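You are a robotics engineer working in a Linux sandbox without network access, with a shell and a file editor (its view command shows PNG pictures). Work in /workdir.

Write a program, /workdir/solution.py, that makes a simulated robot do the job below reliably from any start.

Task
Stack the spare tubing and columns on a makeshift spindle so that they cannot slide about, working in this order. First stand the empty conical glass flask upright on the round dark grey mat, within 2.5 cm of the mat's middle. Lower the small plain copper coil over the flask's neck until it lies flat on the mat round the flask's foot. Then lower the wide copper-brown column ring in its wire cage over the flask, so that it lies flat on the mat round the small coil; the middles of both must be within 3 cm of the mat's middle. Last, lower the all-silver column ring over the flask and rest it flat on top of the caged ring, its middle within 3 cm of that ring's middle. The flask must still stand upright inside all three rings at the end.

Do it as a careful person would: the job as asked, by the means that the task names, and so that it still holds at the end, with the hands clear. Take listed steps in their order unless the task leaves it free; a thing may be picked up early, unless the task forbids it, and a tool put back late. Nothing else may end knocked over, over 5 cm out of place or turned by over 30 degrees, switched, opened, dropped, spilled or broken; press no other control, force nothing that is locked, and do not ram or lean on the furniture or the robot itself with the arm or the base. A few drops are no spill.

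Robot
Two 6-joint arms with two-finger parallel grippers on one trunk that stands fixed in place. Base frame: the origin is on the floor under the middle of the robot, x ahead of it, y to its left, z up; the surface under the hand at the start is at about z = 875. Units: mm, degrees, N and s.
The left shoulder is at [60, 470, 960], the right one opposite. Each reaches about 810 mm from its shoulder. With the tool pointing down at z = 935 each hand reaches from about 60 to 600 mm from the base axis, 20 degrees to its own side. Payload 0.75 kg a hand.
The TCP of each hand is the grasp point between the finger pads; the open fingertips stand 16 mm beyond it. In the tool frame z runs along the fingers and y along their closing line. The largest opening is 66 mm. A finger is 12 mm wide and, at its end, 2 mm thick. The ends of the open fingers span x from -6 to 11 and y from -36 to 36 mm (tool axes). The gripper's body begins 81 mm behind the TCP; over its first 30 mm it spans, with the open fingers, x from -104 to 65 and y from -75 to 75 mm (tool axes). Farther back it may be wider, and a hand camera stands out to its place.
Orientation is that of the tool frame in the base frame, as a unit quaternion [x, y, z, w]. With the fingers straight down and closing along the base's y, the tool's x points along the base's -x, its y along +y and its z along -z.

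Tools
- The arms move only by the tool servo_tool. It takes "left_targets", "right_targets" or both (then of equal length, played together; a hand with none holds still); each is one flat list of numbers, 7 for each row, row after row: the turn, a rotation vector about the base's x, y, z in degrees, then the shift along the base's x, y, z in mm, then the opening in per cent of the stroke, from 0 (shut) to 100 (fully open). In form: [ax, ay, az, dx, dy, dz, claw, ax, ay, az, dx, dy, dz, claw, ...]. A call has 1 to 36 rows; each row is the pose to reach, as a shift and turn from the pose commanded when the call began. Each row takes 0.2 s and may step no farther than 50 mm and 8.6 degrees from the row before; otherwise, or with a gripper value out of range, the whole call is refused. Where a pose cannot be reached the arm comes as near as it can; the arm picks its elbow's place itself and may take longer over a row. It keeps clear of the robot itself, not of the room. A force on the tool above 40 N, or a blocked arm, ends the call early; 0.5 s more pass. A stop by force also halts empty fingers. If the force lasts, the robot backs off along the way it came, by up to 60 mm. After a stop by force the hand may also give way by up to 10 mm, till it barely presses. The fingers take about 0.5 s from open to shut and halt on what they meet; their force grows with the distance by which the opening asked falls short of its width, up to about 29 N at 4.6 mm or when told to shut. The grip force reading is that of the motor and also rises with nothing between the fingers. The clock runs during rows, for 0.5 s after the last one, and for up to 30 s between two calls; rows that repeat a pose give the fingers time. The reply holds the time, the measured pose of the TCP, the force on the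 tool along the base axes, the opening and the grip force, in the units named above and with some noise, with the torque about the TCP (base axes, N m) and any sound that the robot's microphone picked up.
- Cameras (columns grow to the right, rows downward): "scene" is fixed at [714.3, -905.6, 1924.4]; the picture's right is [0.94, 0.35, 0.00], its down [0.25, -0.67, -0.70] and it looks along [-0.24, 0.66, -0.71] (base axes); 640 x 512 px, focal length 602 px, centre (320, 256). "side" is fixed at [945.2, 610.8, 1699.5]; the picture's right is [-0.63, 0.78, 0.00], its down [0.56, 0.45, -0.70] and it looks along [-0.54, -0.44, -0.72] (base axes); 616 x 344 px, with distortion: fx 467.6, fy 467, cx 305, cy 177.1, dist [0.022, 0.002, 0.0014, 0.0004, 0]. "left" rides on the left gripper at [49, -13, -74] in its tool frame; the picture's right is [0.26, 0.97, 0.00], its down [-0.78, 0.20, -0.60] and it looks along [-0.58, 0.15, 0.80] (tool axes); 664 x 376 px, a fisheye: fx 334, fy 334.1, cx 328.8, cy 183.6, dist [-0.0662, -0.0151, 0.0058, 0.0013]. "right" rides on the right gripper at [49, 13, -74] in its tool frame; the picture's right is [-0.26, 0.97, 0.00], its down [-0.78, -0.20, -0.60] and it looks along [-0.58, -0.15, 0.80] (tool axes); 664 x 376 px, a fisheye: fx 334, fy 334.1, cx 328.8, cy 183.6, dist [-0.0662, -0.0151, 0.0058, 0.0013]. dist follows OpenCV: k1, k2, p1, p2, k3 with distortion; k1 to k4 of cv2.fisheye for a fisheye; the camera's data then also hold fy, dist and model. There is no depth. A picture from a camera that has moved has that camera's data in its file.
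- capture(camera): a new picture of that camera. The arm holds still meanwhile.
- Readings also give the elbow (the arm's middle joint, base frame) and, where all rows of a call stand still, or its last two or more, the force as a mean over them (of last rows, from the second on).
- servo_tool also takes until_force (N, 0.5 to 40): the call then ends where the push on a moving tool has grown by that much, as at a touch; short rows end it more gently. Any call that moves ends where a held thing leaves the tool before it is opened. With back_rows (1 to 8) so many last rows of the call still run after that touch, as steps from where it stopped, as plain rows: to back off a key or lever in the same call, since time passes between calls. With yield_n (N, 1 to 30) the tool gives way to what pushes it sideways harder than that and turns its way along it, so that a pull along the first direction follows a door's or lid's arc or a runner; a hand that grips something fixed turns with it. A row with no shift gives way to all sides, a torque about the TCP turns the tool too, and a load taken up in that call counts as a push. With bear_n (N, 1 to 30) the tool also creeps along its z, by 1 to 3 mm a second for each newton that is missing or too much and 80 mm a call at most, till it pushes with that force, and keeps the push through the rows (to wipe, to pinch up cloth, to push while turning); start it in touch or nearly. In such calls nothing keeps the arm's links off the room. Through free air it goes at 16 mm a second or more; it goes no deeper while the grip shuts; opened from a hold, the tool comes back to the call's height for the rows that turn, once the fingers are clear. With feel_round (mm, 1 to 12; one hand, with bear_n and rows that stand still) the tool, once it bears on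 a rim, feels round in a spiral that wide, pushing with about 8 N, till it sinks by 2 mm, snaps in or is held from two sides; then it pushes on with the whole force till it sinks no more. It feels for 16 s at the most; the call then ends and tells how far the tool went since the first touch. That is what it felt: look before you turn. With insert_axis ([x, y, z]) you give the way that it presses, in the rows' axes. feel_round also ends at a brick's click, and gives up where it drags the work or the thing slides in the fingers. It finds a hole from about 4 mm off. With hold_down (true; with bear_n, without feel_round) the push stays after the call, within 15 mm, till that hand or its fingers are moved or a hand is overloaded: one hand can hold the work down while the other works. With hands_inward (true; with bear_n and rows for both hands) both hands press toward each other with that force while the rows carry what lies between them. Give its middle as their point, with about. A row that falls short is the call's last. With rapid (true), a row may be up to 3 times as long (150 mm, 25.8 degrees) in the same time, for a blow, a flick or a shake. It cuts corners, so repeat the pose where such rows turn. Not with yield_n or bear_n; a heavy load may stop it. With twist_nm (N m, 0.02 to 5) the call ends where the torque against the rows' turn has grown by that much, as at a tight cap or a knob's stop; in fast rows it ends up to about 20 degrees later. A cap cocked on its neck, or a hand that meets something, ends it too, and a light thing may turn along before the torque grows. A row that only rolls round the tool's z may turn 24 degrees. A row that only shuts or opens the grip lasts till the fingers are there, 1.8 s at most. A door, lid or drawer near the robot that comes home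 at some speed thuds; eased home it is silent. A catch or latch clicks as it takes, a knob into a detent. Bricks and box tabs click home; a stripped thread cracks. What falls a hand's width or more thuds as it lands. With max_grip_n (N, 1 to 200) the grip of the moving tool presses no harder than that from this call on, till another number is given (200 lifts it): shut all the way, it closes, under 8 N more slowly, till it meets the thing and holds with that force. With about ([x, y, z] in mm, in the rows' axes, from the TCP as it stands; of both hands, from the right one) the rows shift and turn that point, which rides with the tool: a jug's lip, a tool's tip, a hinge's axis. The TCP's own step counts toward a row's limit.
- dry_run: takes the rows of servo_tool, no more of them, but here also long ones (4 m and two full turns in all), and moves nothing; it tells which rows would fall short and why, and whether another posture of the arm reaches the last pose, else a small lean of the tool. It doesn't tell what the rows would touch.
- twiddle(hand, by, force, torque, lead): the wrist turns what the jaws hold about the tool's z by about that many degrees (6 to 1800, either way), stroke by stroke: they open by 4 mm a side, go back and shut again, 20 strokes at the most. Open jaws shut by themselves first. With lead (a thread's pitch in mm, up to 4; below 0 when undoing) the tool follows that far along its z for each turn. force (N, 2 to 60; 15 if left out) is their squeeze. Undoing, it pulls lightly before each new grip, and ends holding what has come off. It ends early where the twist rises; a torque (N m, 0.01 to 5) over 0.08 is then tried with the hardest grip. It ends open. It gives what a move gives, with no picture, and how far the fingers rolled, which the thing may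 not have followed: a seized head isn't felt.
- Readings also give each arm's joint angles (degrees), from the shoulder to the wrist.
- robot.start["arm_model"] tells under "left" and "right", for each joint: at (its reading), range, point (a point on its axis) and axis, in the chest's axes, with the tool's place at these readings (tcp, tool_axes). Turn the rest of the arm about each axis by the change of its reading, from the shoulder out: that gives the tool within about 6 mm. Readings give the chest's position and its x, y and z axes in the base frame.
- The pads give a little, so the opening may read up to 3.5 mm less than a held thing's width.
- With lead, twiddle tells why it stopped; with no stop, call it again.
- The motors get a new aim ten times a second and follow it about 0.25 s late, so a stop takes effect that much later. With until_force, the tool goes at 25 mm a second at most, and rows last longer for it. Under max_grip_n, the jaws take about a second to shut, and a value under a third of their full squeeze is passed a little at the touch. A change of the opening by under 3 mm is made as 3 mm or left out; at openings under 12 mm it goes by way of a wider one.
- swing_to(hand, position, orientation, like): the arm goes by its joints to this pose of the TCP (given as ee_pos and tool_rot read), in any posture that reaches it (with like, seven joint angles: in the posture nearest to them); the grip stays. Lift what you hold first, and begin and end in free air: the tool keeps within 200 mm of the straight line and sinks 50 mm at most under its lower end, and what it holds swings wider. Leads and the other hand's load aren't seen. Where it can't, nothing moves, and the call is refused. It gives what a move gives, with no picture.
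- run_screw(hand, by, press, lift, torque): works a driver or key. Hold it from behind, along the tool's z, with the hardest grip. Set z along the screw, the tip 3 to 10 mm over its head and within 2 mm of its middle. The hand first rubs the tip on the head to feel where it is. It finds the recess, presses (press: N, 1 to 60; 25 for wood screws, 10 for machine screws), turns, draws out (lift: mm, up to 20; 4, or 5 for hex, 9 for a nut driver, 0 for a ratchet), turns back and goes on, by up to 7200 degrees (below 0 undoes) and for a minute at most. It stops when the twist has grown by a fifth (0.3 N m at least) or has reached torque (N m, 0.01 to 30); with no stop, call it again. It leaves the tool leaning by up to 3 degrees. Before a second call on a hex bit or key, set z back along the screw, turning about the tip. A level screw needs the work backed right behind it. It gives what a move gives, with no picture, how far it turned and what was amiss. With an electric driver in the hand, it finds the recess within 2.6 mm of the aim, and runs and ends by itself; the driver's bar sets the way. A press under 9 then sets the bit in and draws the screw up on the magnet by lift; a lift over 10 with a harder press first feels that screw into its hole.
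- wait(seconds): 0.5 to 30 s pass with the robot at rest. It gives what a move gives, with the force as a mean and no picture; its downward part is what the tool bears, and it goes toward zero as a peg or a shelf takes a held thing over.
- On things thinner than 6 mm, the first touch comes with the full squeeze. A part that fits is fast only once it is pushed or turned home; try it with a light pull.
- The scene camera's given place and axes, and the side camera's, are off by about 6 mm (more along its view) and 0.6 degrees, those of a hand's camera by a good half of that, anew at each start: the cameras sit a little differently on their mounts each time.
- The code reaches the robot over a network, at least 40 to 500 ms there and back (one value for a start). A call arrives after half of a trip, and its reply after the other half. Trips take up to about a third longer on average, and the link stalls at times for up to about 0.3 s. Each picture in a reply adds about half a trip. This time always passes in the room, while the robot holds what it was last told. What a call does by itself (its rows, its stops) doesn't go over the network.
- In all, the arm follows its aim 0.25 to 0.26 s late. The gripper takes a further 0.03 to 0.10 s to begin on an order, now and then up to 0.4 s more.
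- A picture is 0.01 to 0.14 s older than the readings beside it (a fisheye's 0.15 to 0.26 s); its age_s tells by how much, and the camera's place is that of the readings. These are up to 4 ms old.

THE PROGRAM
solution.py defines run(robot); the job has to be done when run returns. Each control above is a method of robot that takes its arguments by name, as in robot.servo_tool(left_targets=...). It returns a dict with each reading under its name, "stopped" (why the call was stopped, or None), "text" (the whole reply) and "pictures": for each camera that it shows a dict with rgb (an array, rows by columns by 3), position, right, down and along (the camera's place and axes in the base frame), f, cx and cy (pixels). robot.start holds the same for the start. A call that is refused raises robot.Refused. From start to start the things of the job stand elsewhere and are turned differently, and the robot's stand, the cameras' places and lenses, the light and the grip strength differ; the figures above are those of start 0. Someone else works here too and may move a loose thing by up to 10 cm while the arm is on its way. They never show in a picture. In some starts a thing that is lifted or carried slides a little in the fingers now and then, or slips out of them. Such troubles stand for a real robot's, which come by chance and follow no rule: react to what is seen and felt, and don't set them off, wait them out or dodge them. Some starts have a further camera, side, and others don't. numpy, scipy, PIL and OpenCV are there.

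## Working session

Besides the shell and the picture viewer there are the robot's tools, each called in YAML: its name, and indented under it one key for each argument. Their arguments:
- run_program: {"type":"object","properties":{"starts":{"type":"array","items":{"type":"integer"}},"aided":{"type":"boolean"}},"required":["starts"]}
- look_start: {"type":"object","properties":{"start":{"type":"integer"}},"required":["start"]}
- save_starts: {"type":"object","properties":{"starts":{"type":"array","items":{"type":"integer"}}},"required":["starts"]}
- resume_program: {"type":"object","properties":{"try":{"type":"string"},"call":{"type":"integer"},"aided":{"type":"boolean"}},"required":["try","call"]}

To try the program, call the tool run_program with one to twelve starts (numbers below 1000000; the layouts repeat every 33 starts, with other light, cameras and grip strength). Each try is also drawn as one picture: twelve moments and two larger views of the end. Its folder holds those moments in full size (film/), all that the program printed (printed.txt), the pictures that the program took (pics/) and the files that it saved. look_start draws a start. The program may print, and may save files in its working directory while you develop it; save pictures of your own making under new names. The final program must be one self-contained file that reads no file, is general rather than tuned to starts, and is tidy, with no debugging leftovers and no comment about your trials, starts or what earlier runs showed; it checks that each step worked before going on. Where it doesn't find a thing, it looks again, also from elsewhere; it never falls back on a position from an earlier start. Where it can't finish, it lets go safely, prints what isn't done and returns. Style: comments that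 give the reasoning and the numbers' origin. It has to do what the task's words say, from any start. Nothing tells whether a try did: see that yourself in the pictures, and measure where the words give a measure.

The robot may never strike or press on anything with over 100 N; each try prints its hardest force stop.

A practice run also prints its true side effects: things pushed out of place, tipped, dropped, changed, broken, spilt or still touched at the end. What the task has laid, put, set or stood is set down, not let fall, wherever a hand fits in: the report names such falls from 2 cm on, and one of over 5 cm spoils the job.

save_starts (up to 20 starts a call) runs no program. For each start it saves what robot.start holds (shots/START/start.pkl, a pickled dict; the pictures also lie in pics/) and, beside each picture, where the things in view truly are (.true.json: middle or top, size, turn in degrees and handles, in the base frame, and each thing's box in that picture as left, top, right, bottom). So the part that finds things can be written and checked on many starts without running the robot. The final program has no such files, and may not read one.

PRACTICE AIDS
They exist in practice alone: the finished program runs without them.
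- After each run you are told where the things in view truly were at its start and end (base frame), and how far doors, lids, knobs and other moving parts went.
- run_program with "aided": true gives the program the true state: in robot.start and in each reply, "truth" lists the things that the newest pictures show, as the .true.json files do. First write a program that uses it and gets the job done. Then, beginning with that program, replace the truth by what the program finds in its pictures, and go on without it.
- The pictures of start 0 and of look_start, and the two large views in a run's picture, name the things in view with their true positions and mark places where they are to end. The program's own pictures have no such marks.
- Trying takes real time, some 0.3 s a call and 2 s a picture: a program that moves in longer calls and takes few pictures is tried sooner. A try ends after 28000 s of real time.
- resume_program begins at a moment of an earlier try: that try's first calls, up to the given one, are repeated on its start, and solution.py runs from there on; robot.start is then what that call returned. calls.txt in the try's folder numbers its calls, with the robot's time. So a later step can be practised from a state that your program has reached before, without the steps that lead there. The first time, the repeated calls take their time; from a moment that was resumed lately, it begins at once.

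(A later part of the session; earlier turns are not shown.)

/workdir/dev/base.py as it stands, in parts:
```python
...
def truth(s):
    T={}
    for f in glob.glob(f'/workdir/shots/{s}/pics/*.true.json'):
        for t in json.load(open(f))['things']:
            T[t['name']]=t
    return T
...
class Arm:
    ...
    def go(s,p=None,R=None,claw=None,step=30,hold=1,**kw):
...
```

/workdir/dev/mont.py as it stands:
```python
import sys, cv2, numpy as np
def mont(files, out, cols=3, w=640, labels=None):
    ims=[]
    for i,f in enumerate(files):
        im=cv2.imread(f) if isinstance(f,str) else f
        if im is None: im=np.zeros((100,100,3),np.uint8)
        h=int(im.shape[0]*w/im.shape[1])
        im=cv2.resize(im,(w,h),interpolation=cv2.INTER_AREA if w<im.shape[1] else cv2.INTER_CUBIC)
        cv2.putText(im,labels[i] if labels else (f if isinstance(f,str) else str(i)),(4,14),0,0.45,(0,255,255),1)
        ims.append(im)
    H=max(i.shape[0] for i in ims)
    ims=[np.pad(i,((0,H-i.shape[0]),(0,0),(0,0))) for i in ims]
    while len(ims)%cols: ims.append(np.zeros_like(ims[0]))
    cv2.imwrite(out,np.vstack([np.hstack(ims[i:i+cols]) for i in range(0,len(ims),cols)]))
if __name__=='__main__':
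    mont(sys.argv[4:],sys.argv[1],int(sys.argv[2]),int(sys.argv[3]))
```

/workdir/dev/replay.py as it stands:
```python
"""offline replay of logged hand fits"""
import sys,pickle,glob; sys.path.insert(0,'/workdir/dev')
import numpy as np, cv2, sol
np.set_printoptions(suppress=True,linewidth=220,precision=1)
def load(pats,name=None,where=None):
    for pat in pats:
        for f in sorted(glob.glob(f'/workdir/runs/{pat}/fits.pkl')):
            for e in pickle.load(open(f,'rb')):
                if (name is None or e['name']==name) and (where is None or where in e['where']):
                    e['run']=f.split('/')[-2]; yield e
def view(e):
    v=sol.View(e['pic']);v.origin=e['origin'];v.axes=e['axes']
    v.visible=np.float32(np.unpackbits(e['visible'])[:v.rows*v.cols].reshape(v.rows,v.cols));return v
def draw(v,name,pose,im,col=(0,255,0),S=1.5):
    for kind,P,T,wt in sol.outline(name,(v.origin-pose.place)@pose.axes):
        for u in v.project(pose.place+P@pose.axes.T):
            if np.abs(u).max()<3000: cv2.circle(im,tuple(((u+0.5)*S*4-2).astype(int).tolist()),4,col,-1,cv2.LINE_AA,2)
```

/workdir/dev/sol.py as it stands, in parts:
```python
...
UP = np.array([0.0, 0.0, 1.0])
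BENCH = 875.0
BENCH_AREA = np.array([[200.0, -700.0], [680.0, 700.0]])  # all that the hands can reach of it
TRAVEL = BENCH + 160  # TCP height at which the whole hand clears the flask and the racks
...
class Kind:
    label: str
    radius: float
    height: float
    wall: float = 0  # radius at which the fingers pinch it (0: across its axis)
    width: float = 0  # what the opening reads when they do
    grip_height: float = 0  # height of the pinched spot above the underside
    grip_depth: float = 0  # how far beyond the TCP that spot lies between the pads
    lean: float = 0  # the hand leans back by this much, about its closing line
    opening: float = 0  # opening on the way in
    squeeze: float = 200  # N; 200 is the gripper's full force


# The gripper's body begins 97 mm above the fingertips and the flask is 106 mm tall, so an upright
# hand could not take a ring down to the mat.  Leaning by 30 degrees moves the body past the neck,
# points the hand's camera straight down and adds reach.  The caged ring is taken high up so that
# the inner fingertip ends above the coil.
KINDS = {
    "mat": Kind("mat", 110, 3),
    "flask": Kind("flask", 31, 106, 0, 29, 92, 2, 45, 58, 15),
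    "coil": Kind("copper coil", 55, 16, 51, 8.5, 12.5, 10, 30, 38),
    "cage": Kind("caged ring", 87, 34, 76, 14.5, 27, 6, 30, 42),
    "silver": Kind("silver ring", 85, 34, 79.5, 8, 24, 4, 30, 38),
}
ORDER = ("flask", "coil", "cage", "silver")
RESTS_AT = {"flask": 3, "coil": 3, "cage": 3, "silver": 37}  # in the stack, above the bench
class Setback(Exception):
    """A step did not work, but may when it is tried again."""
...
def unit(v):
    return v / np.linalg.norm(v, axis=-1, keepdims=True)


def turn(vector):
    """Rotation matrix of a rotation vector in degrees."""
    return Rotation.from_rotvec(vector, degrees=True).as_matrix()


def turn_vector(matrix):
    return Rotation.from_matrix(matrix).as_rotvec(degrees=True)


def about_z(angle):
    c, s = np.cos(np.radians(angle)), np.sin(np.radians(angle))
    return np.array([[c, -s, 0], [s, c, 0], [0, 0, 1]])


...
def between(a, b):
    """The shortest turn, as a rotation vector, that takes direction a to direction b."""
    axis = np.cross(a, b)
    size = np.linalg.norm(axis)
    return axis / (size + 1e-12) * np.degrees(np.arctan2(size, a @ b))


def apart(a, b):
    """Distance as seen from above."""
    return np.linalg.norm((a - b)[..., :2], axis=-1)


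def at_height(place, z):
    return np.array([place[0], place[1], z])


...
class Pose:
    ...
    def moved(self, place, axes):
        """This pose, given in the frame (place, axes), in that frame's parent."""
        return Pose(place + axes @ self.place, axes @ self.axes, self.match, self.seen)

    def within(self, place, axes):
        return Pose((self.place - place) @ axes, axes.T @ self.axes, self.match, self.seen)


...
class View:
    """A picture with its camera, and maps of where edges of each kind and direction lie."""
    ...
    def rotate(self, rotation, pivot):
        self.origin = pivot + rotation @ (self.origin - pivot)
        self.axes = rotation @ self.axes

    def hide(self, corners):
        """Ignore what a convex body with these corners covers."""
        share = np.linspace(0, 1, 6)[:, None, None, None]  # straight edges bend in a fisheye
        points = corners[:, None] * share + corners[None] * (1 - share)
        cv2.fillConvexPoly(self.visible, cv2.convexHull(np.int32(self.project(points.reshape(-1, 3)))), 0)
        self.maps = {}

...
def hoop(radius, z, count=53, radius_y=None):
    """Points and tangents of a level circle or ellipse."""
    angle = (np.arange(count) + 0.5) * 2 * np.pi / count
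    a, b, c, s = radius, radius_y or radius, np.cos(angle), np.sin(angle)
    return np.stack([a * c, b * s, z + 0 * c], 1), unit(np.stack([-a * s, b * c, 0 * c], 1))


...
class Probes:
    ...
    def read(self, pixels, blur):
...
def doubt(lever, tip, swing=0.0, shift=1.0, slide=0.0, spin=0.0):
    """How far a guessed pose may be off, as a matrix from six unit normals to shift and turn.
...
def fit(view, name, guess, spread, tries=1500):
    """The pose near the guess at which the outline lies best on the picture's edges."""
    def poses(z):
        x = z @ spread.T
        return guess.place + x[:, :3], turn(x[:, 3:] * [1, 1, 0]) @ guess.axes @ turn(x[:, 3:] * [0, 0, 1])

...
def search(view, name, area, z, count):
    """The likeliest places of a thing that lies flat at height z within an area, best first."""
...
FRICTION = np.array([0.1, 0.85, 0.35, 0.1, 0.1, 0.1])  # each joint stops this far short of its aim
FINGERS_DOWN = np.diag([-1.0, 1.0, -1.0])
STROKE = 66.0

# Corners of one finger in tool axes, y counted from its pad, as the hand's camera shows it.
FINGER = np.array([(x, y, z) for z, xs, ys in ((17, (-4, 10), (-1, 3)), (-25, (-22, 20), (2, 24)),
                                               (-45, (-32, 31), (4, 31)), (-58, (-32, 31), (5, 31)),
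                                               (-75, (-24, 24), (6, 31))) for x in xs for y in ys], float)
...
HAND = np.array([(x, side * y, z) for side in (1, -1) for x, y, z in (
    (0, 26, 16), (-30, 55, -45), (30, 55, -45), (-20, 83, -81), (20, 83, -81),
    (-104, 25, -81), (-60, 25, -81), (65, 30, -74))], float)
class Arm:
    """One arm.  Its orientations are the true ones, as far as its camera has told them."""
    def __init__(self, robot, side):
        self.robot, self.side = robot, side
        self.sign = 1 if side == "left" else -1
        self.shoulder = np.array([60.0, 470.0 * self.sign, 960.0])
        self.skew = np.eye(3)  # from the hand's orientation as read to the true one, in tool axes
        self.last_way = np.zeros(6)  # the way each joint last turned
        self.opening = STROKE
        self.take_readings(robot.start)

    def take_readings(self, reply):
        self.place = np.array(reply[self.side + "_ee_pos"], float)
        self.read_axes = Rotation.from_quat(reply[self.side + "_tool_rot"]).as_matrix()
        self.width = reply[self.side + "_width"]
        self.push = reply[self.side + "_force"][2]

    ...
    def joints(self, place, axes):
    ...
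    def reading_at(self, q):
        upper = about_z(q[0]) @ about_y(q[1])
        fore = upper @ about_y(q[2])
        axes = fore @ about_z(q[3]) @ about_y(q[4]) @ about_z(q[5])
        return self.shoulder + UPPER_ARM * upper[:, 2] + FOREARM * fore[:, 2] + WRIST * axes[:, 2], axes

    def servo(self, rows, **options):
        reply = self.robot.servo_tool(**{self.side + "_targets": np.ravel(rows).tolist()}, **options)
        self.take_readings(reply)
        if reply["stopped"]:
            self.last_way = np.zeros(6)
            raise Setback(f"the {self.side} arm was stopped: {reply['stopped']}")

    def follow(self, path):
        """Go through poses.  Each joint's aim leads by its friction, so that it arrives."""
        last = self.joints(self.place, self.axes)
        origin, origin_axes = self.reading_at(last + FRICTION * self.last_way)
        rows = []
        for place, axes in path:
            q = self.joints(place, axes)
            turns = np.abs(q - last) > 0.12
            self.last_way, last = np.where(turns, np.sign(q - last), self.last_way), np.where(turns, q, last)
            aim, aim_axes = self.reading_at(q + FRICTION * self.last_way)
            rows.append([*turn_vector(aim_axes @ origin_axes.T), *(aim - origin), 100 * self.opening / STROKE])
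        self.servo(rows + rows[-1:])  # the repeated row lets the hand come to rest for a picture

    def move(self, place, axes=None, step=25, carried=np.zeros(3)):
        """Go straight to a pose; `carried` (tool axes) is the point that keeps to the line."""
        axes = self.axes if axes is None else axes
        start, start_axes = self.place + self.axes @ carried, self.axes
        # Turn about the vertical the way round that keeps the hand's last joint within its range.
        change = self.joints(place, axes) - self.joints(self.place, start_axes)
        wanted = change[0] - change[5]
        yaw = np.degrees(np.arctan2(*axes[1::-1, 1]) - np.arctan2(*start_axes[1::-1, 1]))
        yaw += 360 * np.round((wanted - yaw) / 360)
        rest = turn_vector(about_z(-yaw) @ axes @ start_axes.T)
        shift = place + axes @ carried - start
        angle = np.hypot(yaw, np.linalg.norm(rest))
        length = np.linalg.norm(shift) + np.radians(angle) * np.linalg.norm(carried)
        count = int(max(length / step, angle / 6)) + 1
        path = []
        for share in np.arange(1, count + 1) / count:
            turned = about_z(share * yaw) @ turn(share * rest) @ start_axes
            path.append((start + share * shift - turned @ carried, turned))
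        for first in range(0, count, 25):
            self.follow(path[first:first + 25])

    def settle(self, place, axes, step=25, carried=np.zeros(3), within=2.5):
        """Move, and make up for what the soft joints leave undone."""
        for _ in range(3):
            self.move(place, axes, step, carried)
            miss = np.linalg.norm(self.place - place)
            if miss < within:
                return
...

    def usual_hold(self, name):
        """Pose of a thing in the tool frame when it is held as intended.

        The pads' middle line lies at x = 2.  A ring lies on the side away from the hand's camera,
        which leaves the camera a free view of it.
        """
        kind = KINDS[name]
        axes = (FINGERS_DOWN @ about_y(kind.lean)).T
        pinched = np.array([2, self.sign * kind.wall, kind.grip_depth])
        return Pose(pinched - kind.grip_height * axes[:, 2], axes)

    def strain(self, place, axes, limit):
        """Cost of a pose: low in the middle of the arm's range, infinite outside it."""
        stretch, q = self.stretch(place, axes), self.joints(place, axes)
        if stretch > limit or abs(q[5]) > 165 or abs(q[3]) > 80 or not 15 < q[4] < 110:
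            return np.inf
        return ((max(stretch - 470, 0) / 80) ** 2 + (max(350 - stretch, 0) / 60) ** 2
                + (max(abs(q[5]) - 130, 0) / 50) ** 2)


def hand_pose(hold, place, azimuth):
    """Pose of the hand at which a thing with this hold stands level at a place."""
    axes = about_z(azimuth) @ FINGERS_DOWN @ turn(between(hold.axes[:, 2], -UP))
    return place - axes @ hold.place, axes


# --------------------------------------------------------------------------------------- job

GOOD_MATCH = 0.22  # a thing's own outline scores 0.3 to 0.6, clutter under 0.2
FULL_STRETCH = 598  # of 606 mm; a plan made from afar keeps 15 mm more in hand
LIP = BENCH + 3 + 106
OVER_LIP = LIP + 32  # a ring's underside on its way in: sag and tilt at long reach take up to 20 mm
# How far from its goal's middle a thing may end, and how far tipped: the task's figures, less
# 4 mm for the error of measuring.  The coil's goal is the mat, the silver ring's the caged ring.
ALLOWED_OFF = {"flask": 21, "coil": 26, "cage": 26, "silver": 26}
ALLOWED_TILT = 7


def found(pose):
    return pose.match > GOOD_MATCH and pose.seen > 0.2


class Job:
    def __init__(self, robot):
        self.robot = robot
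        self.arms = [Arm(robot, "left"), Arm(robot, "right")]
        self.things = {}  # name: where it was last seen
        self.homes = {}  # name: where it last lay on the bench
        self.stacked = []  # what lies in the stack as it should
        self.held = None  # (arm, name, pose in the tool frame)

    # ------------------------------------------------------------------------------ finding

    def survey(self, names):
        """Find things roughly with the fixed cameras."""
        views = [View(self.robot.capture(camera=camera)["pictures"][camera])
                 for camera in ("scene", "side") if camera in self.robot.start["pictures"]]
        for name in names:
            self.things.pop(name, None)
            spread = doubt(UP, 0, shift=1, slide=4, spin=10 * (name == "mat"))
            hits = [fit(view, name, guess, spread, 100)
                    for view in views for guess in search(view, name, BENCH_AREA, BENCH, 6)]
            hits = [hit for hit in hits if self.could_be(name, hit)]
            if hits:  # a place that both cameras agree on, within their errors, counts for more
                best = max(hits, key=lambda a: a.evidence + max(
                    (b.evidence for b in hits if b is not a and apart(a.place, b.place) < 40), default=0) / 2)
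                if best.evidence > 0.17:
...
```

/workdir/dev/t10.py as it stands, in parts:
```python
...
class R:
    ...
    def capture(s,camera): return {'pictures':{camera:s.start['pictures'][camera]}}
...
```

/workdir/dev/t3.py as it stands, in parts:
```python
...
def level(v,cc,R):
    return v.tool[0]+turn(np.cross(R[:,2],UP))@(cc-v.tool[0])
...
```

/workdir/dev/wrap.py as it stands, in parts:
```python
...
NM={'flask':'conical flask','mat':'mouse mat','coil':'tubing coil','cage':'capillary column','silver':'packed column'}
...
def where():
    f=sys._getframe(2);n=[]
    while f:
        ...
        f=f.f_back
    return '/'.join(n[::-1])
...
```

View /workdir/dev/m1.png

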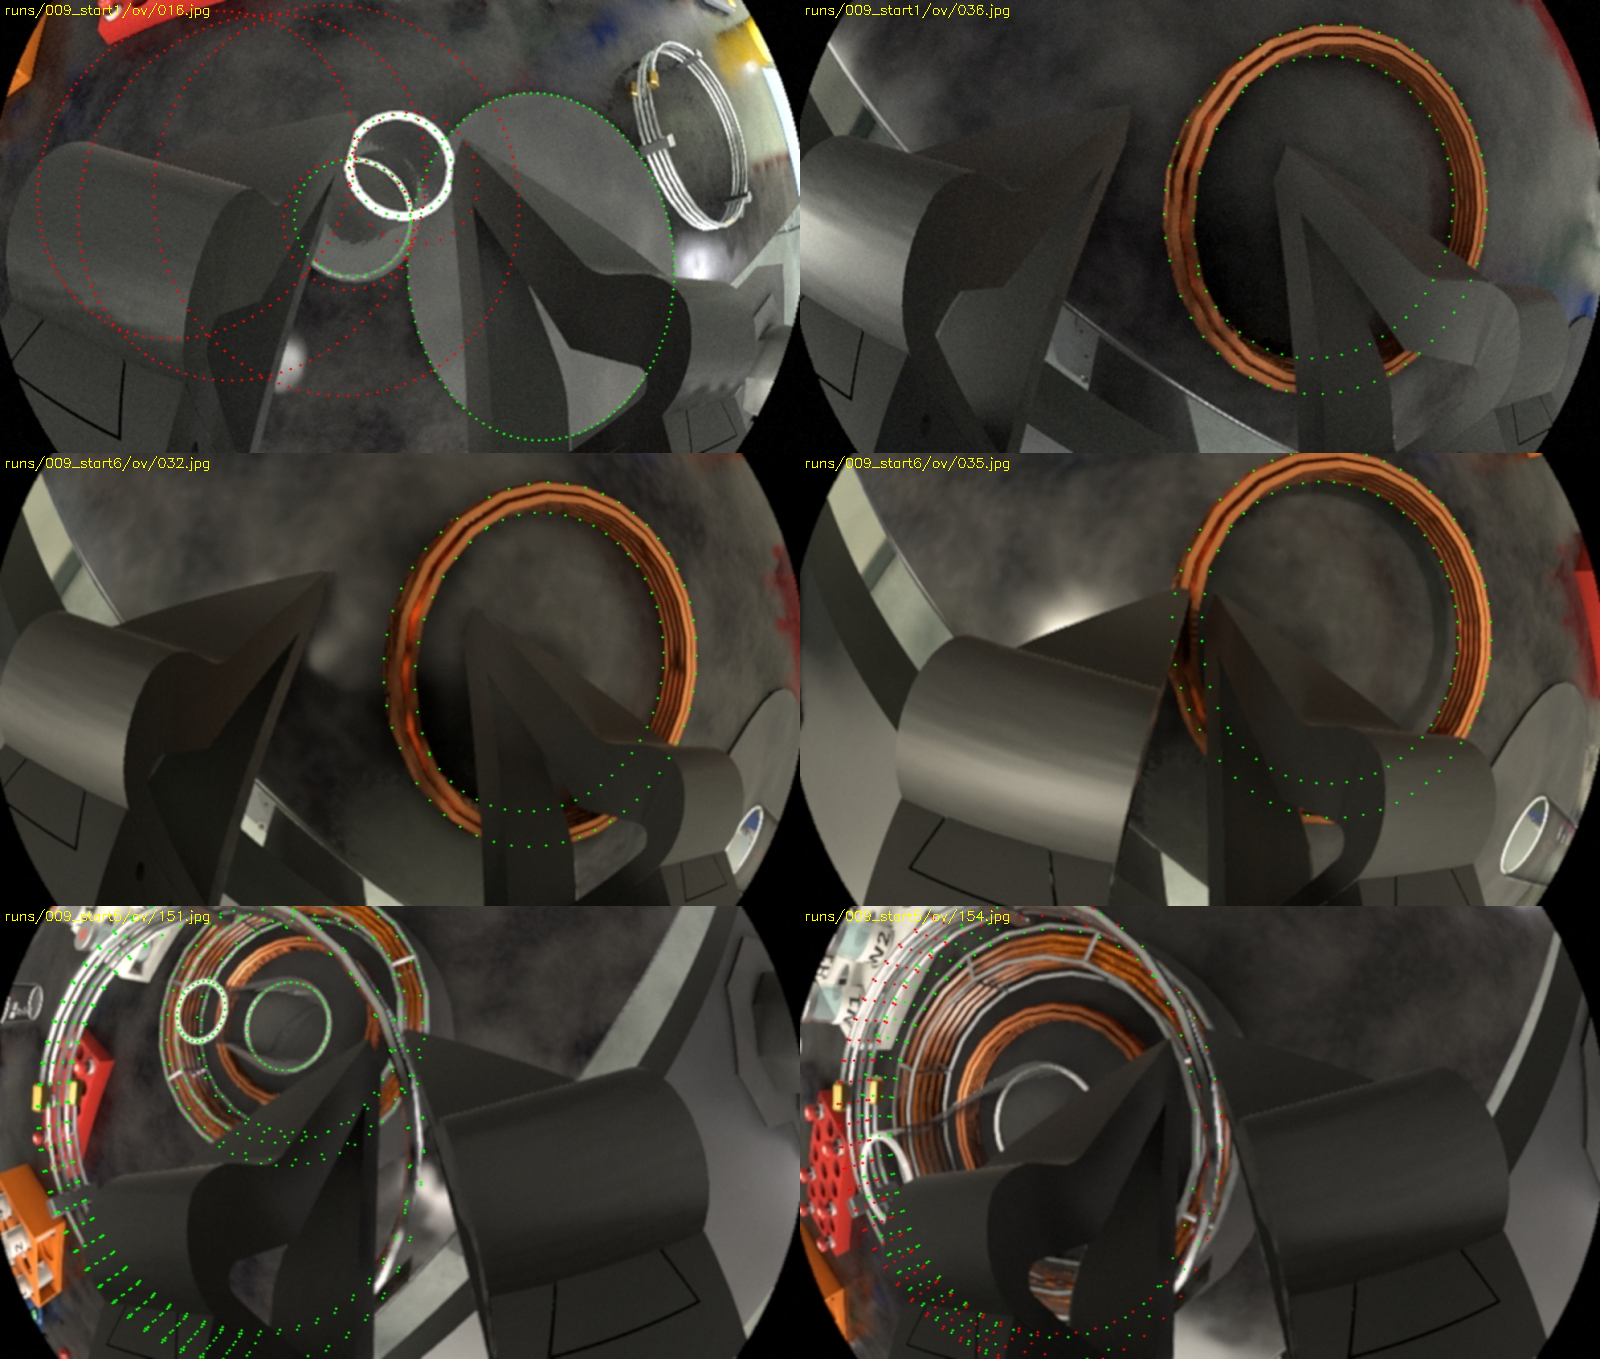

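```bash
cd /workdir/dev && cat > t13.py <<'EOF'
from replay import *
import sol
for name in ('coil','cage','silver'):
    out=[]
    for e in load(['008*','009*'],name,'pick/check_hold'):
        ax=e['axes']; side=1
        # horizontal forward = camera's up direction, un-rolled
        g=np.array(e['guess'][0]);r=np.array(e['res'][0])
        cam=e['origin']
        lat=sol.unit(sol.at_height(g-cam,0)); up=-ax[:,1]; fwd=sol.unit(sol.at_height(up-(up@lat)*lat,0))
        out.append((round((r-g)@fwd,1),round((r-g)@lat,1),round(r[2]-g[2],1),round(e['res'][2],2)))
    print(name,[tuple(map(float,o)) for o in out])
EOF
python t13.py; cat grip.py | head -60
```

```text
coil [(-3.4, -0.7, 0.7, 0.5), (8.0, -4.7, -1.1, 0.48), (-5.8, -8.2, 0.3, 0.5), (2.6, -2.6, 0.1, 0.51), (13.7, -3.3, 0.1, 0.53), (10.2, -5.3, -1.3, 0.53), (0.6, -5.6, 0.9, 0.49)]
cage [(7.1, 1.5, 0.9, 0.37), (4.7, -1.1, 1.9, 0.44), (-4.1, -3.0, 1.2, 0.44), (0.2, -5.5, 1.0, 0.41), (1.0, 0.9, 0.7, 0.42), (8.8, -1.9, 2.3, 0.42), (-5.0, -6.2, 0.9, 0.38)]
silver [(3.8, -0.8, 2.3, 0.39), (-1.7, -6.1, 1.6, 0.4), (3.7, -5.8, 2.6, 0.45), (5.2, -2.3, 0.5, 0.37), (1.5, -1.3, 1.5, 0.43)]
import sys; sys.path.insert(0,'dev')
from base import *
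from mont import mont
L=pickle.load(open('runs/004_start0/log.pkl','rb'))
G=[e for e in L if e['tag']=='gripper'][1:]
ims=[]
for e,ax in zip(G[1:4],[1,0,1]):
    c=Cam(e['pic']);p=np.array(e['read']['left_ee_pos']);R=Rot.from_quat(e['read']['left_tool_rot']).as_matrix()
    print('cam in tool',(c.p-p)@R)
    u,v=np.meshgrid(np.arange(-130,130,0.4),np.arange(-140,50,0.4))
    P=p+u[...,None]*R[:,ax]+v[...,None]*R[:,2]
    uv=c.proj(P).astype(np.float32)
    im=cv2.remap(c.rgb[:,:,::-1],uv[...,0],uv[...,1],cv2.INTER_CUBIC)
    im=(255*(im/255.)**0.6).astype(np.uint8)
    for k in range(-120,130,20):
        x=int((k+130)/0.4); cv2.line(im,(x,0),(x,im.shape[0]),(0,160,0) if k else (0,0,255),1)
    for k in range(-140,50,20):
        y=int((k+140)/0.4); cv2.line(im,(0,y),(im.shape[1],y),(0,160,0) if k else (0,0,255),1)
    ims.append(im)
mont(ims,'dev/m1.png',3,650)
```

```bash
cd /workdir/dev && python - <<'EOF'
s=open('sol.py').read()
def rep(a,b):
    global s
    assert s.count(a)==1,(s.count(a),a)
    s=s.replace(a,b)
rep('''    squeeze: float = 200  # N; 200 is the gripper's full force
''','')
rep('''# hand could not take a ring down to the mat.  Leaning by 30 degrees moves the body past the neck,
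# points the hand's camera straight down and adds reach.  The caged ring is taken high up so that
# the inner fingertip ends above the coil.
''','''# hand could not take a ring down to the mat.  Leaning by 35 degrees moves the body past the neck,
# points the hand's camera straight down and adds reach.  All are taken deep, so that a slide does
# not lose them: the fingertips' lowest corner ends 5 to 9 mm above a ring's underside.
''')
rep('''0, 29, 92, 2, 45, 58, 15),''','''0, 25, 89, 2, 45, 58),''')
rep('''51, 8.5, 12.5, 10, 30, 38),''','''51, 6, 14.5, 10, 35, 38),''')
rep('''76, 14.5, 27, 6, 30, 42),''','''76, 14.5, 23, 4, 35, 44),''')
rep('''79.5, 8, 24, 4, 30, 38),''','''79.5, 8, 22, 4, 35, 38),''')
rep('''        self.last_way = np.zeros(6)  # the way each joint last turned
''','''        self.camera_ahead = 0.0  # the camera truly sits so much farther along its view than its data say
        self.sightings = 0
        self.last_way = np.zeros(6)  # the way each joint last turned
''')
i=s.index("    def follow(self, path):");j=s.index("    def usual_hold(self, name):")
s=s[:i]+'''    def follow(self, path):
        """Go through poses.  Each joint's aim leads by its friction, so that it arrives."""
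        for first in range(0, len(path), 30):
            last = self.joints(self.place, self.axes)
            origin, origin_axes = self.reading_at(last + FRICTION * self.last_way)
            rows = []
            for place, axes in path[first:first + 30]:
                q = self.joints(place, axes)
                turns = np.abs(q - last) > 0.12
                self.last_way, last = np.where(turns, np.sign(q - last), self.last_way), np.where(turns, q, last)
                aim, aim_axes = self.reading_at(q + FRICTION * self.last_way)
                rows.append([*turn_vector(aim_axes @ origin_axes.T), *(aim - origin), 100 * self.opening / STROKE])
            self.servo(rows + rows[-1:])  # the repeated row lets the hand come to rest for a picture

    def line(self, place, axes, step, carried):
        """Poses on the straight way to a pose; `carried` (tool axes) is the point that keeps to it."""
        start, start_axes = self.place + self.axes @ carried, self.axes
        # Turn about the vertical the way round that keeps the hand's last joint within its range.
        change = self.joints(place, axes) - self.joints(self.place, start_axes)
        wanted = change[0] - change[5]
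        yaw = np.degrees(np.arctan2(*axes[1::-1, 1]) - np.arctan2(*start_axes[1::-1, 1]))
        yaw += 360 * np.round((wanted - yaw) / 360)
        rest = turn_vector(about_z(-yaw) @ axes @ start_axes.T)
        shift = place + axes @ carried - start
        angle = np.hypot(yaw, np.linalg.norm(rest))
        length = np.linalg.norm(shift) + np.radians(angle) * np.linalg.norm(carried)
        count = int(max(length / step, angle / 6)) + 1
        path = []
        for share in np.arange(1, count + 1) / count:
            turned = about_z(share * yaw) @ turn(share * rest) @ start_axes
            path.append((start + share * shift - turned @ carried, turned))
        return path

    def move(self, place, axes=None, step=25, carried=np.zeros(3)):
        self.follow(self.line(place, self.axes if axes is None else axes, step, carried))

    def settle(self, place, axes, step=25, within=2.5):
        """Move, and make up for what the soft joints leave undone, unless the hand meets something."""
        for _ in range(3):
            self.move(place, axes, step)
            miss = np.linalg.norm(self.place - place)
            if miss < within or (self.push > TOUCH and self.place[2] > place[2]):
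                break
        if miss > 10:
            raise Setback(f"the {self.side} hand stays {miss:.0f} mm short of its aim")

    def feel_down(self, place, axes):
        """Go down in small steps until the hand is borne near a pose; tell how far above it that is."""
        gap = self.place[2] - place[2]
        for _ in range(9):
            if gap < -7 or self.push > TOUCH + 5 * (gap > 3):  # heights are known to about 3 mm
                break
            before = gap
            self.move(at_height(place, self.place[2] - 3.5), axes)
            gap = self.place[2] - place[2]
            if gap < 2 and before - gap < 1:
                break
        return gap

    def within_reach(self, place, axes):
        """This place, drawn toward the shoulder as far as the arm needs."""
        while self.stretch(place, axes) > FULL_STRETCH and apart(place, self.shoulder) > 100:
            place = place + 3 * unit(at_height(self.shoulder - place, 0))
        return place

    def rise(self, z, step=25):
        if self.place[2] < z - 5:
            self.move(self.within_reach(at_height(self.place, z), self.axes), step=step)

    def grip(self, opening):
        # A limit over the gripper's own force keeps the full squeeze, but makes the jaws shut gently.
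        self.opening = min(opening, STROKE)
        self.servo([[0, 0, 0, 0, 0, 0, 100 * self.opening / STROKE]] * 3, max_grip_n=40)

    def look(self):
        view = View(self.robot.capture(camera=self.side)["pictures"][self.side])
        view.origin += self.camera_ahead * view.axes[:, 2]
        view.rotate(self.axes @ self.read_axes.T, self.place)
        for side in (1, -1):
            view.hide(self.place + ((FINGER + [0, self.width / 2, 0]) * [1, side, 1]) @ self.axes.T)
        return view

    def level_by(self, view, pose):
        """Take the tilt of a thing that lies flat as the hand's own error, and correct both."""
        fix = turn(between(pose.axes[:, 2], UP))
        self.skew = self.read_axes.T @ fix @ self.axes
        view.rotate(fix, self.place)
        return pose.moved(self.place - fix @ self.place, fix)

    def range_by(self, view, pose):
        """Take the height of a thing on the bench as the camera's error, and correct both.

        Along its view the camera's place is off by up to 10 mm, the arm's height by about 3, so
        the error is averaged over the sightings and a fifth of it is left to the arm.
        """
        self.sightings += 1
        step = np.clip(pose.place[2] - BENCH, -12, 12) * 0.8 / self.sightings
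        self.camera_ahead += step
        return pose.moved(step * view.axes[:, 2], np.eye(3))

'''+s[j:]
rep('''STROKE = 66.0
''','''STROKE = 66.0
FULL_STRETCH = 598  # shoulder to wrist, of 606 mm
TOUCH = 9.5  # N upward on the hand; on a free way down, friction alone shows as up to 8.5
''')
rep('''    def strain(self, place, axes, limit):
        """Cost of a pose: low in the middle of the arm's range, infinite outside it."""
        stretch, q = self.stretch(place, axes), self.joints(place, axes)
        if stretch > limit or''','''    def strain(self, place, axes, spare):
        """Cost of a pose: low in the middle of the arm's range, infinite outside it."""
        stretch, q = self.stretch(place, axes), self.joints(place, axes)
        if stretch > FULL_STRETCH - spare or''')
i=s.index("# --------------------------------------------------------------------------------------- job")
s=s[:i]+'''# --------------------------------------------------------------------------------------- job

GOOD_MATCH = 0.22  # a thing's own outline scores 0.3 to 0.6, clutter under 0.2
# A carried thing passes this far over the others, and a little farther over the bench: the arm
# sags by up to 12 mm on a long way, and the thing may slide down in the fingers by 20.
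HEADROOM = 34
OVER_LIP = 106 + 15  # above the flask's foot: a ring's underside just before it is threaded on
# How far from its goal's middle a thing may end: the task's figures less 4 mm for measuring.
ALLOWED_OFF = {"flask": 21, "coil": 26, "cage": 26, "silver": 26}


def found(pose):
    return pose.match > GOOD_MATCH and pose.seen > 0.17


class Job:
    def __init__(self, robot):
        self.robot = robot
        self.arms = [Arm(robot, "left"), Arm(robot, "right")]
        self.things = {}  # name: its pose when it was last seen
        self.homes = {}  # name: where it was first taken from
        self.astray = set()  # what has fallen or lies wrong, so perhaps neither flat nor on the bench
        self.stacked = []  # what lies in the stack as it should
        self.held = None  # (arm, name, pose in the tool frame)

    # ------------------------------------------------------------------------------ finding

    def survey(self, names):
        """Find things roughly with the fixed cameras."""
        for arm in reversed(self.arms):
            self.park(arm)
        views = [View(self.robot.capture(camera=camera)["pictures"][camera])
                 for camera in ("scene", "side") if camera in self.robot.start["pictures"]]
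        for name in names:
            spread = doubt(UP, 0, shift=1, slide=4, spin=10 * (name == "mat"))
            hits = [fit(view, name, guess, spread, 100)
                    for view in views for guess in search(view, name, BENCH_AREA, BENCH, 6)]
            hits = [hit for hit in hits if self.could_be(name, hit)]
            if hits:  # a place that both cameras agree on, within their errors, counts for more
                best = max(hits, key=lambda a: a.evidence + max(
                    (b.evidence for b in hits if b is not a and apart(a.place, b.place) < 40), default=0) / 2)
                if best.evidence > 0.17:
                    self.things[name] = Pose(at_height(best.place, BENCH), best.axes, best.match, best.seen)

    def could_be(self, name, pose):
        """The two big rings look somewhat alike, so neither is sought where the other is known to be."""
        other = {"silver": "cage", "cage": "silver"}.get(name)
        return other not in self.things or apart(pose.place, self.things[other].place) > 25

    def refind(self, view, name, guess, tip=3.0, slide=6.0, shift=4.0):
        """Fit a thing that should lie flat near a guess; `tip` is the doubt in the camera's aim."""
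        spread = doubt(guess.place - view.origin, tip, shift=shift, slide=slide, spin=12 * (name == "mat"))
        return fit(view, name, guess, spread)

    def find_near(self, view, name, guess, within=130):
        """The same, where the thing may have been pushed aside since."""
        pose = self.refind(view, name, guess, slide=10)
        if pose.match < 1.4 * GOOD_MATCH or pose.seen < 0.3:
            area = guess.place[:2] + np.array([[-within], [within]])
            others = [self.refind(view, name, hit) for hit in search(view, name, area, guess.place[2], 3)]
            pose = max([pose] + [p for p in others if self.could_be(name, p)],
                       key=lambda p: p.match * min(p.seen, 0.4))
        return pose

    def sight(self, arm, name):
        """Measure a thing that lies below the hand."""
        view = arm.look()
        pose = self.find_near(view, name, self.things[name])
        if name in self.astray:
            leaning = fit(view, name, pose, doubt(UP, 7, shift=8, slide=4), 4000)
            pose = leaning if leaning.match > pose.match + 0.04 else pose
        if not found(pose):
            del self.things[name]
            raise Setback(f"the {KINDS[name].label} is not under the hand")
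        self.things[name] = pose if name in self.astray else arm.range_by(view, arm.level_by(view, pose))
        return self.things[name]

    def check_hold(self, view, spread=None):
        """Measure how the held thing sits in the fingers now, and blank it out of the view."""
        arm, name, hold = self.held
        kind = KINDS[name]
        if arm.width < kind.width / 2:
            raise Setback(f"the {kind.label} is not in the fingers")
        guess = hold.moved(arm.place, arm.axes)
        lever = guess.place - arm.place
        pose = fit(view, name, guess, doubt(lever, 0.5, swing=1, shift=0.5) if spread is None else spread)
        if pose.match < 0.85 * hold.match:  # it may have slid; a near miss must not be taken for that
            slid = fit(view, name, guess, doubt(lever, 6, swing=6, shift=6), 4000)
            pose = slid if found(slid) and slid.match > pose.match + 0.05 else pose
        pose.match = max(pose.match, 0.9 * hold.match)
        self.held = (arm, name, pose.within(arm.place, arm.axes))
        if kind.wall:
            wall = np.array([hoop(kind.wall + r, z, 24)[0] for r in (-7, 10) for z in (0, kind.height + 1)])
            for i in range(24):
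                view.hide(pose.place + wall[:, [i - 1, i]].reshape(-1, 3) @ pose.axes.T)

    # ----------------------------------------------------------------------------- planning

    def plan(self, arm, name, hold, place, lift=60, spare=0):
        """(cost, azimuth) of the best way to hold a thing at a place and up to `lift` above it."""
        roll = arm.joints(arm.place, arm.axes)[5]
        others = [(pose.place, KINDS[other]) for other, pose in self.things.items()
                  if other not in (name, "mat") and apart(pose.place, place) > 30]
        options = []
        for azimuth in range(0, 360, 5):
            low, axes = hand_pose(hold, place, azimuth)
            cost = arm.strain(low, axes, spare) + arm.strain(low + lift * UP, axes, spare)
            cost += abs(arm.joints(low, axes)[5] - roll) / 200
            points = low + HAND @ axes.T
            for middle, kind in others:
                beside = kind.radius + 30 - apart(points, middle)
                above = middle[2] + kind.height + 20 - points[:, 2]
                cost += (max(np.minimum(beside, above).max(), 0) / 10) ** 2
            # Racks and the press stand behind the things, so the hand keeps to the robot's side.
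            cost += (max(points[:, 0].max() - place[0] - 30, 0) / 30) ** 2
            options.append((cost, azimuth))
        return min(options)

    def azimuth(self, arm, name, hold, place, lift=60):
        cost, azimuth = self.plan(arm, name, hold, place, lift)
        if not np.isfinite(cost):
            raise Setback(f"the {arm.side} hand does not reach that far with the {KINDS[name].label}")
        return azimuth

    def cost(self, arm, name, place, lift=60):
        """As seen from afar, when 15 mm of reach are kept in hand for the error of the place."""
        return self.plan(arm, name, arm.usual_hold(name), place, lift, 15)[0]

    def goal(self, name):
        """Roughly where a thing belongs, and how far above that it has to get first."""
        if name == "flask":
            return at_height(self.things["mat"].place, BENCH + 3), HEADROOM
        return at_height(self.things["flask"].place, BENCH + RESTS_AT[name]), OVER_LIP + 3 - RESTS_AT[name]

    def relay_place(self, name, giver, taker):
        """A free spot beside the mat that both arms reach, on the way that the thing has to go."""
        mat, start, radius = self.things["mat"].place, self.things[name].place, KINDS[name].radius
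        # The bench is known to be there, and clear of clutter, as far as the things themselves reach.
        near = min(pose.place[0] - KINDS[n].radius for n, pose in self.things.items())
        far = mat[0] + KINDS["mat"].radius
        options = []
        for distance in np.array([100, 120, 140]) + radius:
            for angle in range(-50, 51, 10):
                place = at_height(mat + distance * about_z(angle) @ unit(at_height(start - mat, 0)), BENCH)
                if near < place[0] - radius and place[0] + radius < far and all(
                        apart(pose.place, place) > KINDS[n].radius + radius + 20
                        for n, pose in self.things.items() if n not in (name, "mat")):
                    options.append((self.cost(giver, name, place) + self.cost(taker, name, place), *place))
        if not options or not np.isfinite(min(options)[0]):
            raise Setback(f"there is no free spot where the hands could pass the {KINDS[name].label} on")
        return np.array(min(options)[1:])

    def clear_height(self, place, axes):
        """The least height of the TCP at which the hand and what it holds clear all else here."""
        _, name, hold = self.held
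        points, underside = HAND @ axes.T, axes @ hold.place
        heights = [BENCH + HEADROOM + 6 - underside[2]]
        for other, pose in self.things.items():
            top, radius = pose.place[2] + KINDS[other].height, KINDS[other].radius + 30
            if other != name:
                heights.extend(top + 15 - points[apart(place + points, pose.place) < radius, 2])
                if apart(place + underside, pose.place) < radius + KINDS[name].radius:
                    heights.append(top + HEADROOM - underside[2])
        return max(heights)

    # ------------------------------------------------------------------------------- moving

    def park(self, arm):
        """Fold an arm in front of its shoulder, out of the other's way and the cameras' view."""
        place = arm.shoulder + [260, 0, 140]
        if np.linalg.norm(arm.place - place) > 60:
            arm.rise(TRAVEL)
            arm.move(place, about_z(-60 * arm.sign) @ FINGERS_DOWN, step=35)

    def pick(self, arm, name):
        kind, hold = KINDS[name], arm.usual_hold(name)

        def grip_pose(azimuth):
            pose = self.things[name]
            target, axes = hand_pose(hold, pose.place, azimuth)
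            return pose.place + turn(between(UP, pose.axes[:, 2])) @ (target - pose.place), axes

        # Look from high up, from just above it and with the fingers round it: it may have been moved.
        for _ in range(5):
            arm.rise(TRAVEL)
            arm.opening = kind.opening
            azimuth = self.azimuth(arm, name, hold, self.things[name].place)
            for height, allowed in ((None, 40), (45, 12), (0, 8)):
                aimed, (target, axes) = self.things[name].place, grip_pose(azimuth)
                if height is None:
                    arm.move(arm.within_reach(at_height(target, TRAVEL), axes), axes, step=35)
                else:
                    arm.settle(target + height * UP, axes, *((25, 5) if height else (12, 3)))
                if apart(self.sight(arm, name).place, aimed) > allowed:
                    break
            else:
                break
        else:
            raise Setback(f"the {kind.label} is not where it was seen a moment before")
        target, axes = grip_pose(azimuth)
        if name == "coil":  # it is so low that the fingertips go right down to the bench
            arm.feel_down(target - 4.5 * UP, axes)
        elif np.linalg.norm(target - arm.place) > 3:
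            arm.settle(target, axes)
        pose = self.things[name]
        self.homes.setdefault(name, pose.place)
        self.held = (arm, name, pose.within(arm.place, arm.axes))
        arm.grip(0)
        arm.move(arm.place + 15 * UP, step=8)
        # The pads turn a ring a little as they shut, until its wall lies flat between them.
        self.check_hold(arm.look(), doubt(pose.place - target, 2, swing=6, shift=3))

    def travel(self, place, azimuth):
        """Take the held thing to above a place, all the way no higher than it has to: it may slip."""
        arm, _, hold = self.held
        target, axes = hand_pose(hold, place, azimuth)
        path = [(arm.place, arm.axes)] + arm.line(at_height(target, arm.place[2]), axes, 22, hold.place)
        heights = np.array([self.clear_height(*pose) for pose in path])
        heights[0] = max(heights[0], arm.place[2])
        rows = np.arange(len(path))
        heights = np.max(heights - 25 * np.abs(rows[:, None] - rows), 1)  # ramps of 25 mm a row
        heights = np.minimum(np.maximum.accumulate(heights), np.maximum.accumulate(heights[::-1])[::-1])
        arm.rise(heights[0])
        arm.follow([(arm.within_reach(at_height(p, z), a), a) for (p, a), z in zip(path[1:], heights[1:])])

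    def carry(self, place, azimuth, step):
        """Take the held thing straight to a place near by, level."""
        arm, _, hold = self.held
        arm.settle(*hand_pose(hold, place, azimuth), step, 4)

    def set_down(self, place, azimuth):
        """Lower the held thing until it is borne, let go and draw the fingers out."""
        arm, name, hold = self.held
        self.carry(place + 9 * UP, azimuth, 10)
        gap = arm.feel_down(*hand_pose(hold, place, azimuth))
        if gap > 8:
            raise Setback(f"the {KINDS[name].label} meets something {gap:.0f} mm above its place")
        self.things[name] = Pose(at_height(hold.moved(arm.place, arm.axes).place, place[2]), np.eye(3))
        self.astray.discard(name)
        self.held = None
        arm.grip(arm.width + (20 if name == "flask" else 10))
        arm.move(arm.place + 45 * UP, step=12)
        arm.rise(TRAVEL + 20)

    def put_on_bench(self, place):
        arm, name, hold = self.held
        azimuth = self.azimuth(arm, name, hold, place)
        self.travel(place, azimuth)
        self.check_hold(arm.look())
        self.set_down(place, azimuth)

    def aim(self, name, view):
        """Exactly where the held thing belongs, as this view shows it."""
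        arm, _, hold = self.held
        if name == "flask":
            return self.things["mat"].place + 3 * UP
        flask = self.things["flask"].place
        if name == "coil":  # it has 17 mm of play round the foot; half of that goes to the finger inside
            return flask - 8 * np.sign(hold.place[1]) * arm.axes[:, 1] * [1, 1, 0]
        below = ORDER[ORDER.index(name) - 1]
        ring = self.refind(view, below, Pose(flask, np.eye(3)), tip=0.7, slide=7, shift=1.5)
        if not found(ring):
            raise Setback(f"the {KINDS[below].label} is not round the flask")
        self.things[below] = ring
        return at_height(ring.place, flask[2] + RESTS_AT[name] - 3)

    def stack(self):
        """Put the held thing in its place in the stack."""
        arm, name, _ = self.held
        anchor = "mat" if name == "flask" else "flask"
        for _ in range(4):
            aimed, lift = self.goal(name)
            azimuth = self.azimuth(arm, name, self.held[2], aimed, lift)
            # A ring stops short by half its radius, or the finger inside it would hide the flask.
            self.travel(aimed + 0.5 * KINDS[name].wall * about_z(azimuth)[:, 0], azimuth)
            view = arm.look()
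            self.check_hold(view)
            pose = self.find_near(view, anchor, self.things[anchor])
            if not found(pose):
                raise Setback(f"the {KINDS[anchor].label} is not under the hand")
            self.things[anchor] = arm.level_by(view, pose)
            if apart(self.things[anchor].place, aimed) < 30:
                break
        else:
            raise Setback(f"the {KINDS[anchor].label} is not where it was seen a moment before")
        place = self.aim(name, view)
        if name != "flask":
            flask = self.things["flask"]
            self.carry(at_height(place, flask.place[2] + OVER_LIP), azimuth, 25)
            # Look once more with the ring round the neck, where there is still much room.
            self.carry(at_height(place, flask.place[2] + 58), azimuth, 15)
            view = arm.look()
            self.check_hold(view)
            pose = self.refind(view, "flask", flask, tip=1, slide=3, shift=2)
            if found(pose):
                place = place + pose.place - flask.place
                self.things["flask"] = pose
        self.set_down(place, azimuth)

    def inspect(self, arm, name):
        """Check from above, between the open fingers, that the stack is as the task asks."""
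        place, hold = self.things["flask"].place, arm.usual_hold("flask")
        target, axes = hand_pose(hold, place + 110 * UP, self.plan(arm, "flask", hold, place, 0)[1])
        arm.rise(TRAVEL)
        arm.opening = STROKE
        arm.move(arm.within_reach(target, axes), axes)
        view = arm.look()
        flask = self.refind(view, "flask", self.things["flask"], tip=2)
        self.things["flask"] = flask = arm.level_by(view, flask)
        for other in ("mat",) + ORDER[1:ORDER.index(name) + 1]:
            rest = RESTS_AT.get(other, 0) - 3
            guess = Pose(flask.place + rest * UP, self.things[other].axes if other == "mat" else np.eye(3))
            self.things[other] = self.refind(view, other, guess, tip=1, slide=8, shift=2)

    def bring(self, name):
        missing = [n for n in ("mat",) + ORDER if n not in self.things]
        if missing:
            self.survey(missing)
        for n in ("mat", name):
            if n not in self.things:
                raise Setback(f"the {KINDS[n].label} is nowhere to be seen")
        if self.held is None:
            fetch = [self.cost(arm, name, self.things[name].place) for arm in self.arms]
            put = [self.cost(arm, name, *self.goal(name)) for arm in self.arms]
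            giver = taker = self.arms[int(np.argmin(np.add(fetch, put)))]
            if not np.isfinite(np.add(fetch, put).min()):
                giver, taker = self.arms[int(np.argmin(fetch))], self.arms[int(np.argmin(put))]
            for arm in self.arms:
                if arm is not giver:
                    self.park(arm)
            if giver is not taker:
                spot = self.relay_place(name, giver, taker)
                self.pick(giver, name)
                self.put_on_bench(spot)
                self.park(giver)
            self.pick(taker, name)
        taker = self.held[0]
        self.stack()
        self.inspect(taker, name)
        self.stacked.append(name)

    def recover(self):
        if self.held is not None:
            arm, name, hold = self.held
            arm.take_readings(self.robot.wait(seconds=1))
            if arm.width < KINDS[name].width / 2:
                self.held = None
                self.things[name] = Pose(at_height(hold.moved(arm.place, arm.axes).place, BENCH), np.eye(3))
                self.astray.add(name)


def run(robot):
    job = Job(robot)
    for name in ORDER:
        for _ in range(4):
            try:
                job.bring(name)
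                break
            except Setback as why:
                print(why)
                job.recover()
        else:
            return
    for arm in job.arms:
        job.park(arm)
'''
open('sol.py','w').write(s)
EOF
cat > plan1.py <<'EOF'
import sys; sys.path.insert(0,'/workdir/dev')
from base import truth,start
from sol import *
from wrap import NM
class R: pass
for s in range(33):
    r=R();r.start=start(s);T=truth(s);j=Job(r)
    j.things={k:Pose(at_height(T[v]['centre'],BENCH),np.eye(3)) for k,v in NM.items()}
    for a in j.arms: a.place=a.shoulder+[260,0,140];a.read_axes=about_z(-60*a.sign)@FINGERS_DOWN
    mat=j.things['mat'].place;line=f"{s:2d} {mat[:2]}"
    for n in ORDER:
        p=j.things[n].place
        f=np.array([j.cost(a,n,p) for a in j.arms]);put=np.array([j.cost(a,n,*j.goal(n)) for a in j.arms]);i=int(np.argmin(f+put))
        if np.isfinite((f+put)[i]):
            a=j.arms[i];line+=f" | {a.side[0]} {f[i]:.1f}@{j.plan(a,n,a.usual_hold(n),p)[1]} {put[i]:.1f}@{j.plan(a,n,a.usual_hold(n),*j.goal(n))[1]}"
        else:
            i=int(np.argmin(f));a=j.arms[i]
            try: sp=j.relay_place(n,a,j.arms[1-i]);b=j.arms[1-i];line+=f" | {n} RELAY {(sp-mat)[:2].round()} {j.cost(a,n,sp):.1f} {j.cost(b,n,sp):.1f} {put[1-i]:.1f}"
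            except Setback: line+=' | FAIL'
        j.things[n]=Pose(mat+RESTS_AT[n]*UP,np.eye(3))
    print(line)
EOF
python plan1.py
```

```text
 0 [442. -16.] | l 0.2@190 1.0@150 | l 0.0@220 1.2@160 | l 0.1@290 0.9@170 | r 0.0@110 0.5@185
 1 [390.   0.] | l 0.1@210 0.3@150 | l 0.0@210 0.4@165 | l 0.0@265 0.3@175 | r 0.1@120 0.3@185
 2 [377. -18.] | l 0.2@200 0.4@145 | l 0.0@220 0.5@160 | l 0.3@300 0.4@170 | r 0.1@100 0.2@175
 3 [424. -54.] | l 0.1@215 1.7@145 | l 0.0@215 1.9@160 | l 0.0@270 1.5@165 | r 0.0@125 0.2@170
 4 [ 427. -125.] | flask RELAY [-64. 114.] 0.3 0.3 0.1 | r 2.1@205 0.1@155 | cage RELAY [-12. 187.] 0.1 1.6 0.1 | r 0.1@90 0.1@145
 5 [ 426. -145.] | r 4.2@215 0.1@160 | r 4.0@210 0.1@150 | cage RELAY [  7. 187.] 0.2 1.5 0.0 | r 0.1@95 0.0@135
 6 [404. -15.] | l 0.1@205 0.5@145 | l 0.0@215 0.7@160 | l 0.1@265 0.5@170 | r 0.2@75 0.3@180
 7 [433. -40.] | l 0.2@190 1.4@145 | l 0.0@220 1.7@160 | l 0.0@250 1.3@165 | r 0.2@90 0.3@180
 8 [413. -63.] | l 0.3@175 1.7@140 | l 0.1@215 2.0@160 | l 0.0@260 1.6@165 | r 0.0@105 0.1@165
 9 [350. -75.] | l 0.2@195 1.0@140 | l 0.0@220 1.3@155 | l 0.1@270 1.0@165 | r 0.0@95 0.0@150
10 [390.   0.] | l 0.1@200 0.3@150 | l 0.0@210 0.4@165 | l 0.2@295 0.3@175 | r 0.0@130 0.3@185
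11 [390.   0.] | l 0.2@200 0.3@150 | l 0.1@240 0.4@165 | l 0.3@295 0.3@175 | r 0.0@135 0.3@185
12 [428.  -6.] | l 0.2@195 0.6@150 | l 0.0@230 0.8@160 | l 0.1@285 0.6@170 | r 0.0@115 0.5@190
13 [350. -42.] | l 0.2@190 0.4@140 | l 0.0@215 0.6@160 | l 0.2@295 0.5@170 | r 0.1@90 0.1@160
14 [390. -50.] | l 0.3@175 1.0@140 | l 0.0@210 1.2@160 | l 0.2@285 0.9@165 | r 0.1@105 0.1@165
15 [ 390. -150.] | r 1.9@215 0.1@150 | coil RELAY [-50. 168.] 0.1 0.2 0.0 | cage RELAY [-10. 187.] 0.1 0.5 0.0 | r 0.3@85 0.0@135
16 [390. -50.] | l 0.3@170 1.0@140 | l 0.0@215 1.2@160 | l 0.1@260 0.9@165 | r 0.1@80 0.1@165
17 [402. -51.] | l 0.1@195 1.2@145 | l 0.0@220 1.4@160 | l 0.4@300 1.1@165 | r 0.1@90 0.2@165
18 [366. -48.] | l 0.3@175 0.6@140 | l 0.0@220 0.8@160 | l 0.2@290 0.6@165 | r 0.1@120 0.1@160
19 [397. -23.] | l 0.1@225 0.6@145 | l 0.1@250 0.7@160 | l 0.2@295 0.5@170 | r 0.2@70 0.2@180
20 [377.   0.] | l 0.2@195 0.3@155 | l 0.0@220 0.4@165 | l 0.3@295 0.3@175 | r 0.0@135 0.3@185
21 [405. -74.] | l 0.2@185 1.9@140 | r 1.9@205 0.2@170 | l 0.0@240 1.8@165 | r 0.2@65 0.1@160
22 [ 409. -112.] | r 3.5@210 0.1@170 | r 0.8@205 0.1@155 | cage RELAY [-19. 186.] 0.0 1.4 0.0 | r 0.1@75 0.1@145
23 [429. -57.] | l 0.1@205 1.9@145 | l 0.0@215 2.1@160 | l 0.0@240 1.7@165 | r 0.1@85 0.2@170
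24 [ 411. -183.] | flask RELAY [-112.  129.] 0.4 0.1 0.1 | r 1.0@205 0.0@130 | cage RELAY [ -4. 187.] 0.2 0.3 0.0 | r 0.3@90 0.0@130
25 [390.   0.] | l 0.2@185 0.3@150 | l 0.0@225 0.4@165 | l 0.0@270 0.3@175 | r 0.1@110 0.3@185
26 [459. -19.] | l 0.4@170 1.4@150 | l 0.0@230 1.6@160 | l 0.1@270 1.3@170 | r 0.0@120 0.6@185
27 [ 375. -143.] | l 0.2@185 4.5@135 | coil RELAY [-50. 147.] 0.1 0.1 0.0 | cage RELAY [  1. 187.] 0.1 0.8 0.0 | r 0.1@75 0.0@135
28 [390.   0.] | l 0.2@190 0.3@150 | l 0.0@210 0.4@165 | l 0.1@275 0.3@175 | r 0.1@95 0.3@185
29 [ 443. -152.] | flask RELAY [-54. 119.] 0.7 0.3 0.1 | r 1.6@205 0.1@150 | cage RELAY [-37. 183.] 0.1 0.5 0.0 | r 0.1@90 0.1@135
30 [328.  -8.] | l 0.2@190 0.2@155 | l 0.0@215 0.2@165 | l 0.1@270 0.2@175 | r 0.0@130 0.1@175
31 [ 379. -118.] | l 0.4@165 3.1@135 | r 1.4@200 0.0@150 | l 0.1@280 3.0@165 | r 0.3@60 0.0@135
32 [406. -14.] | l 0.2@200 0.5@145 | l 0.0@215 0.7@160 | l 0.1@265 0.5@170 | r 0.1@100 0.3@185
```

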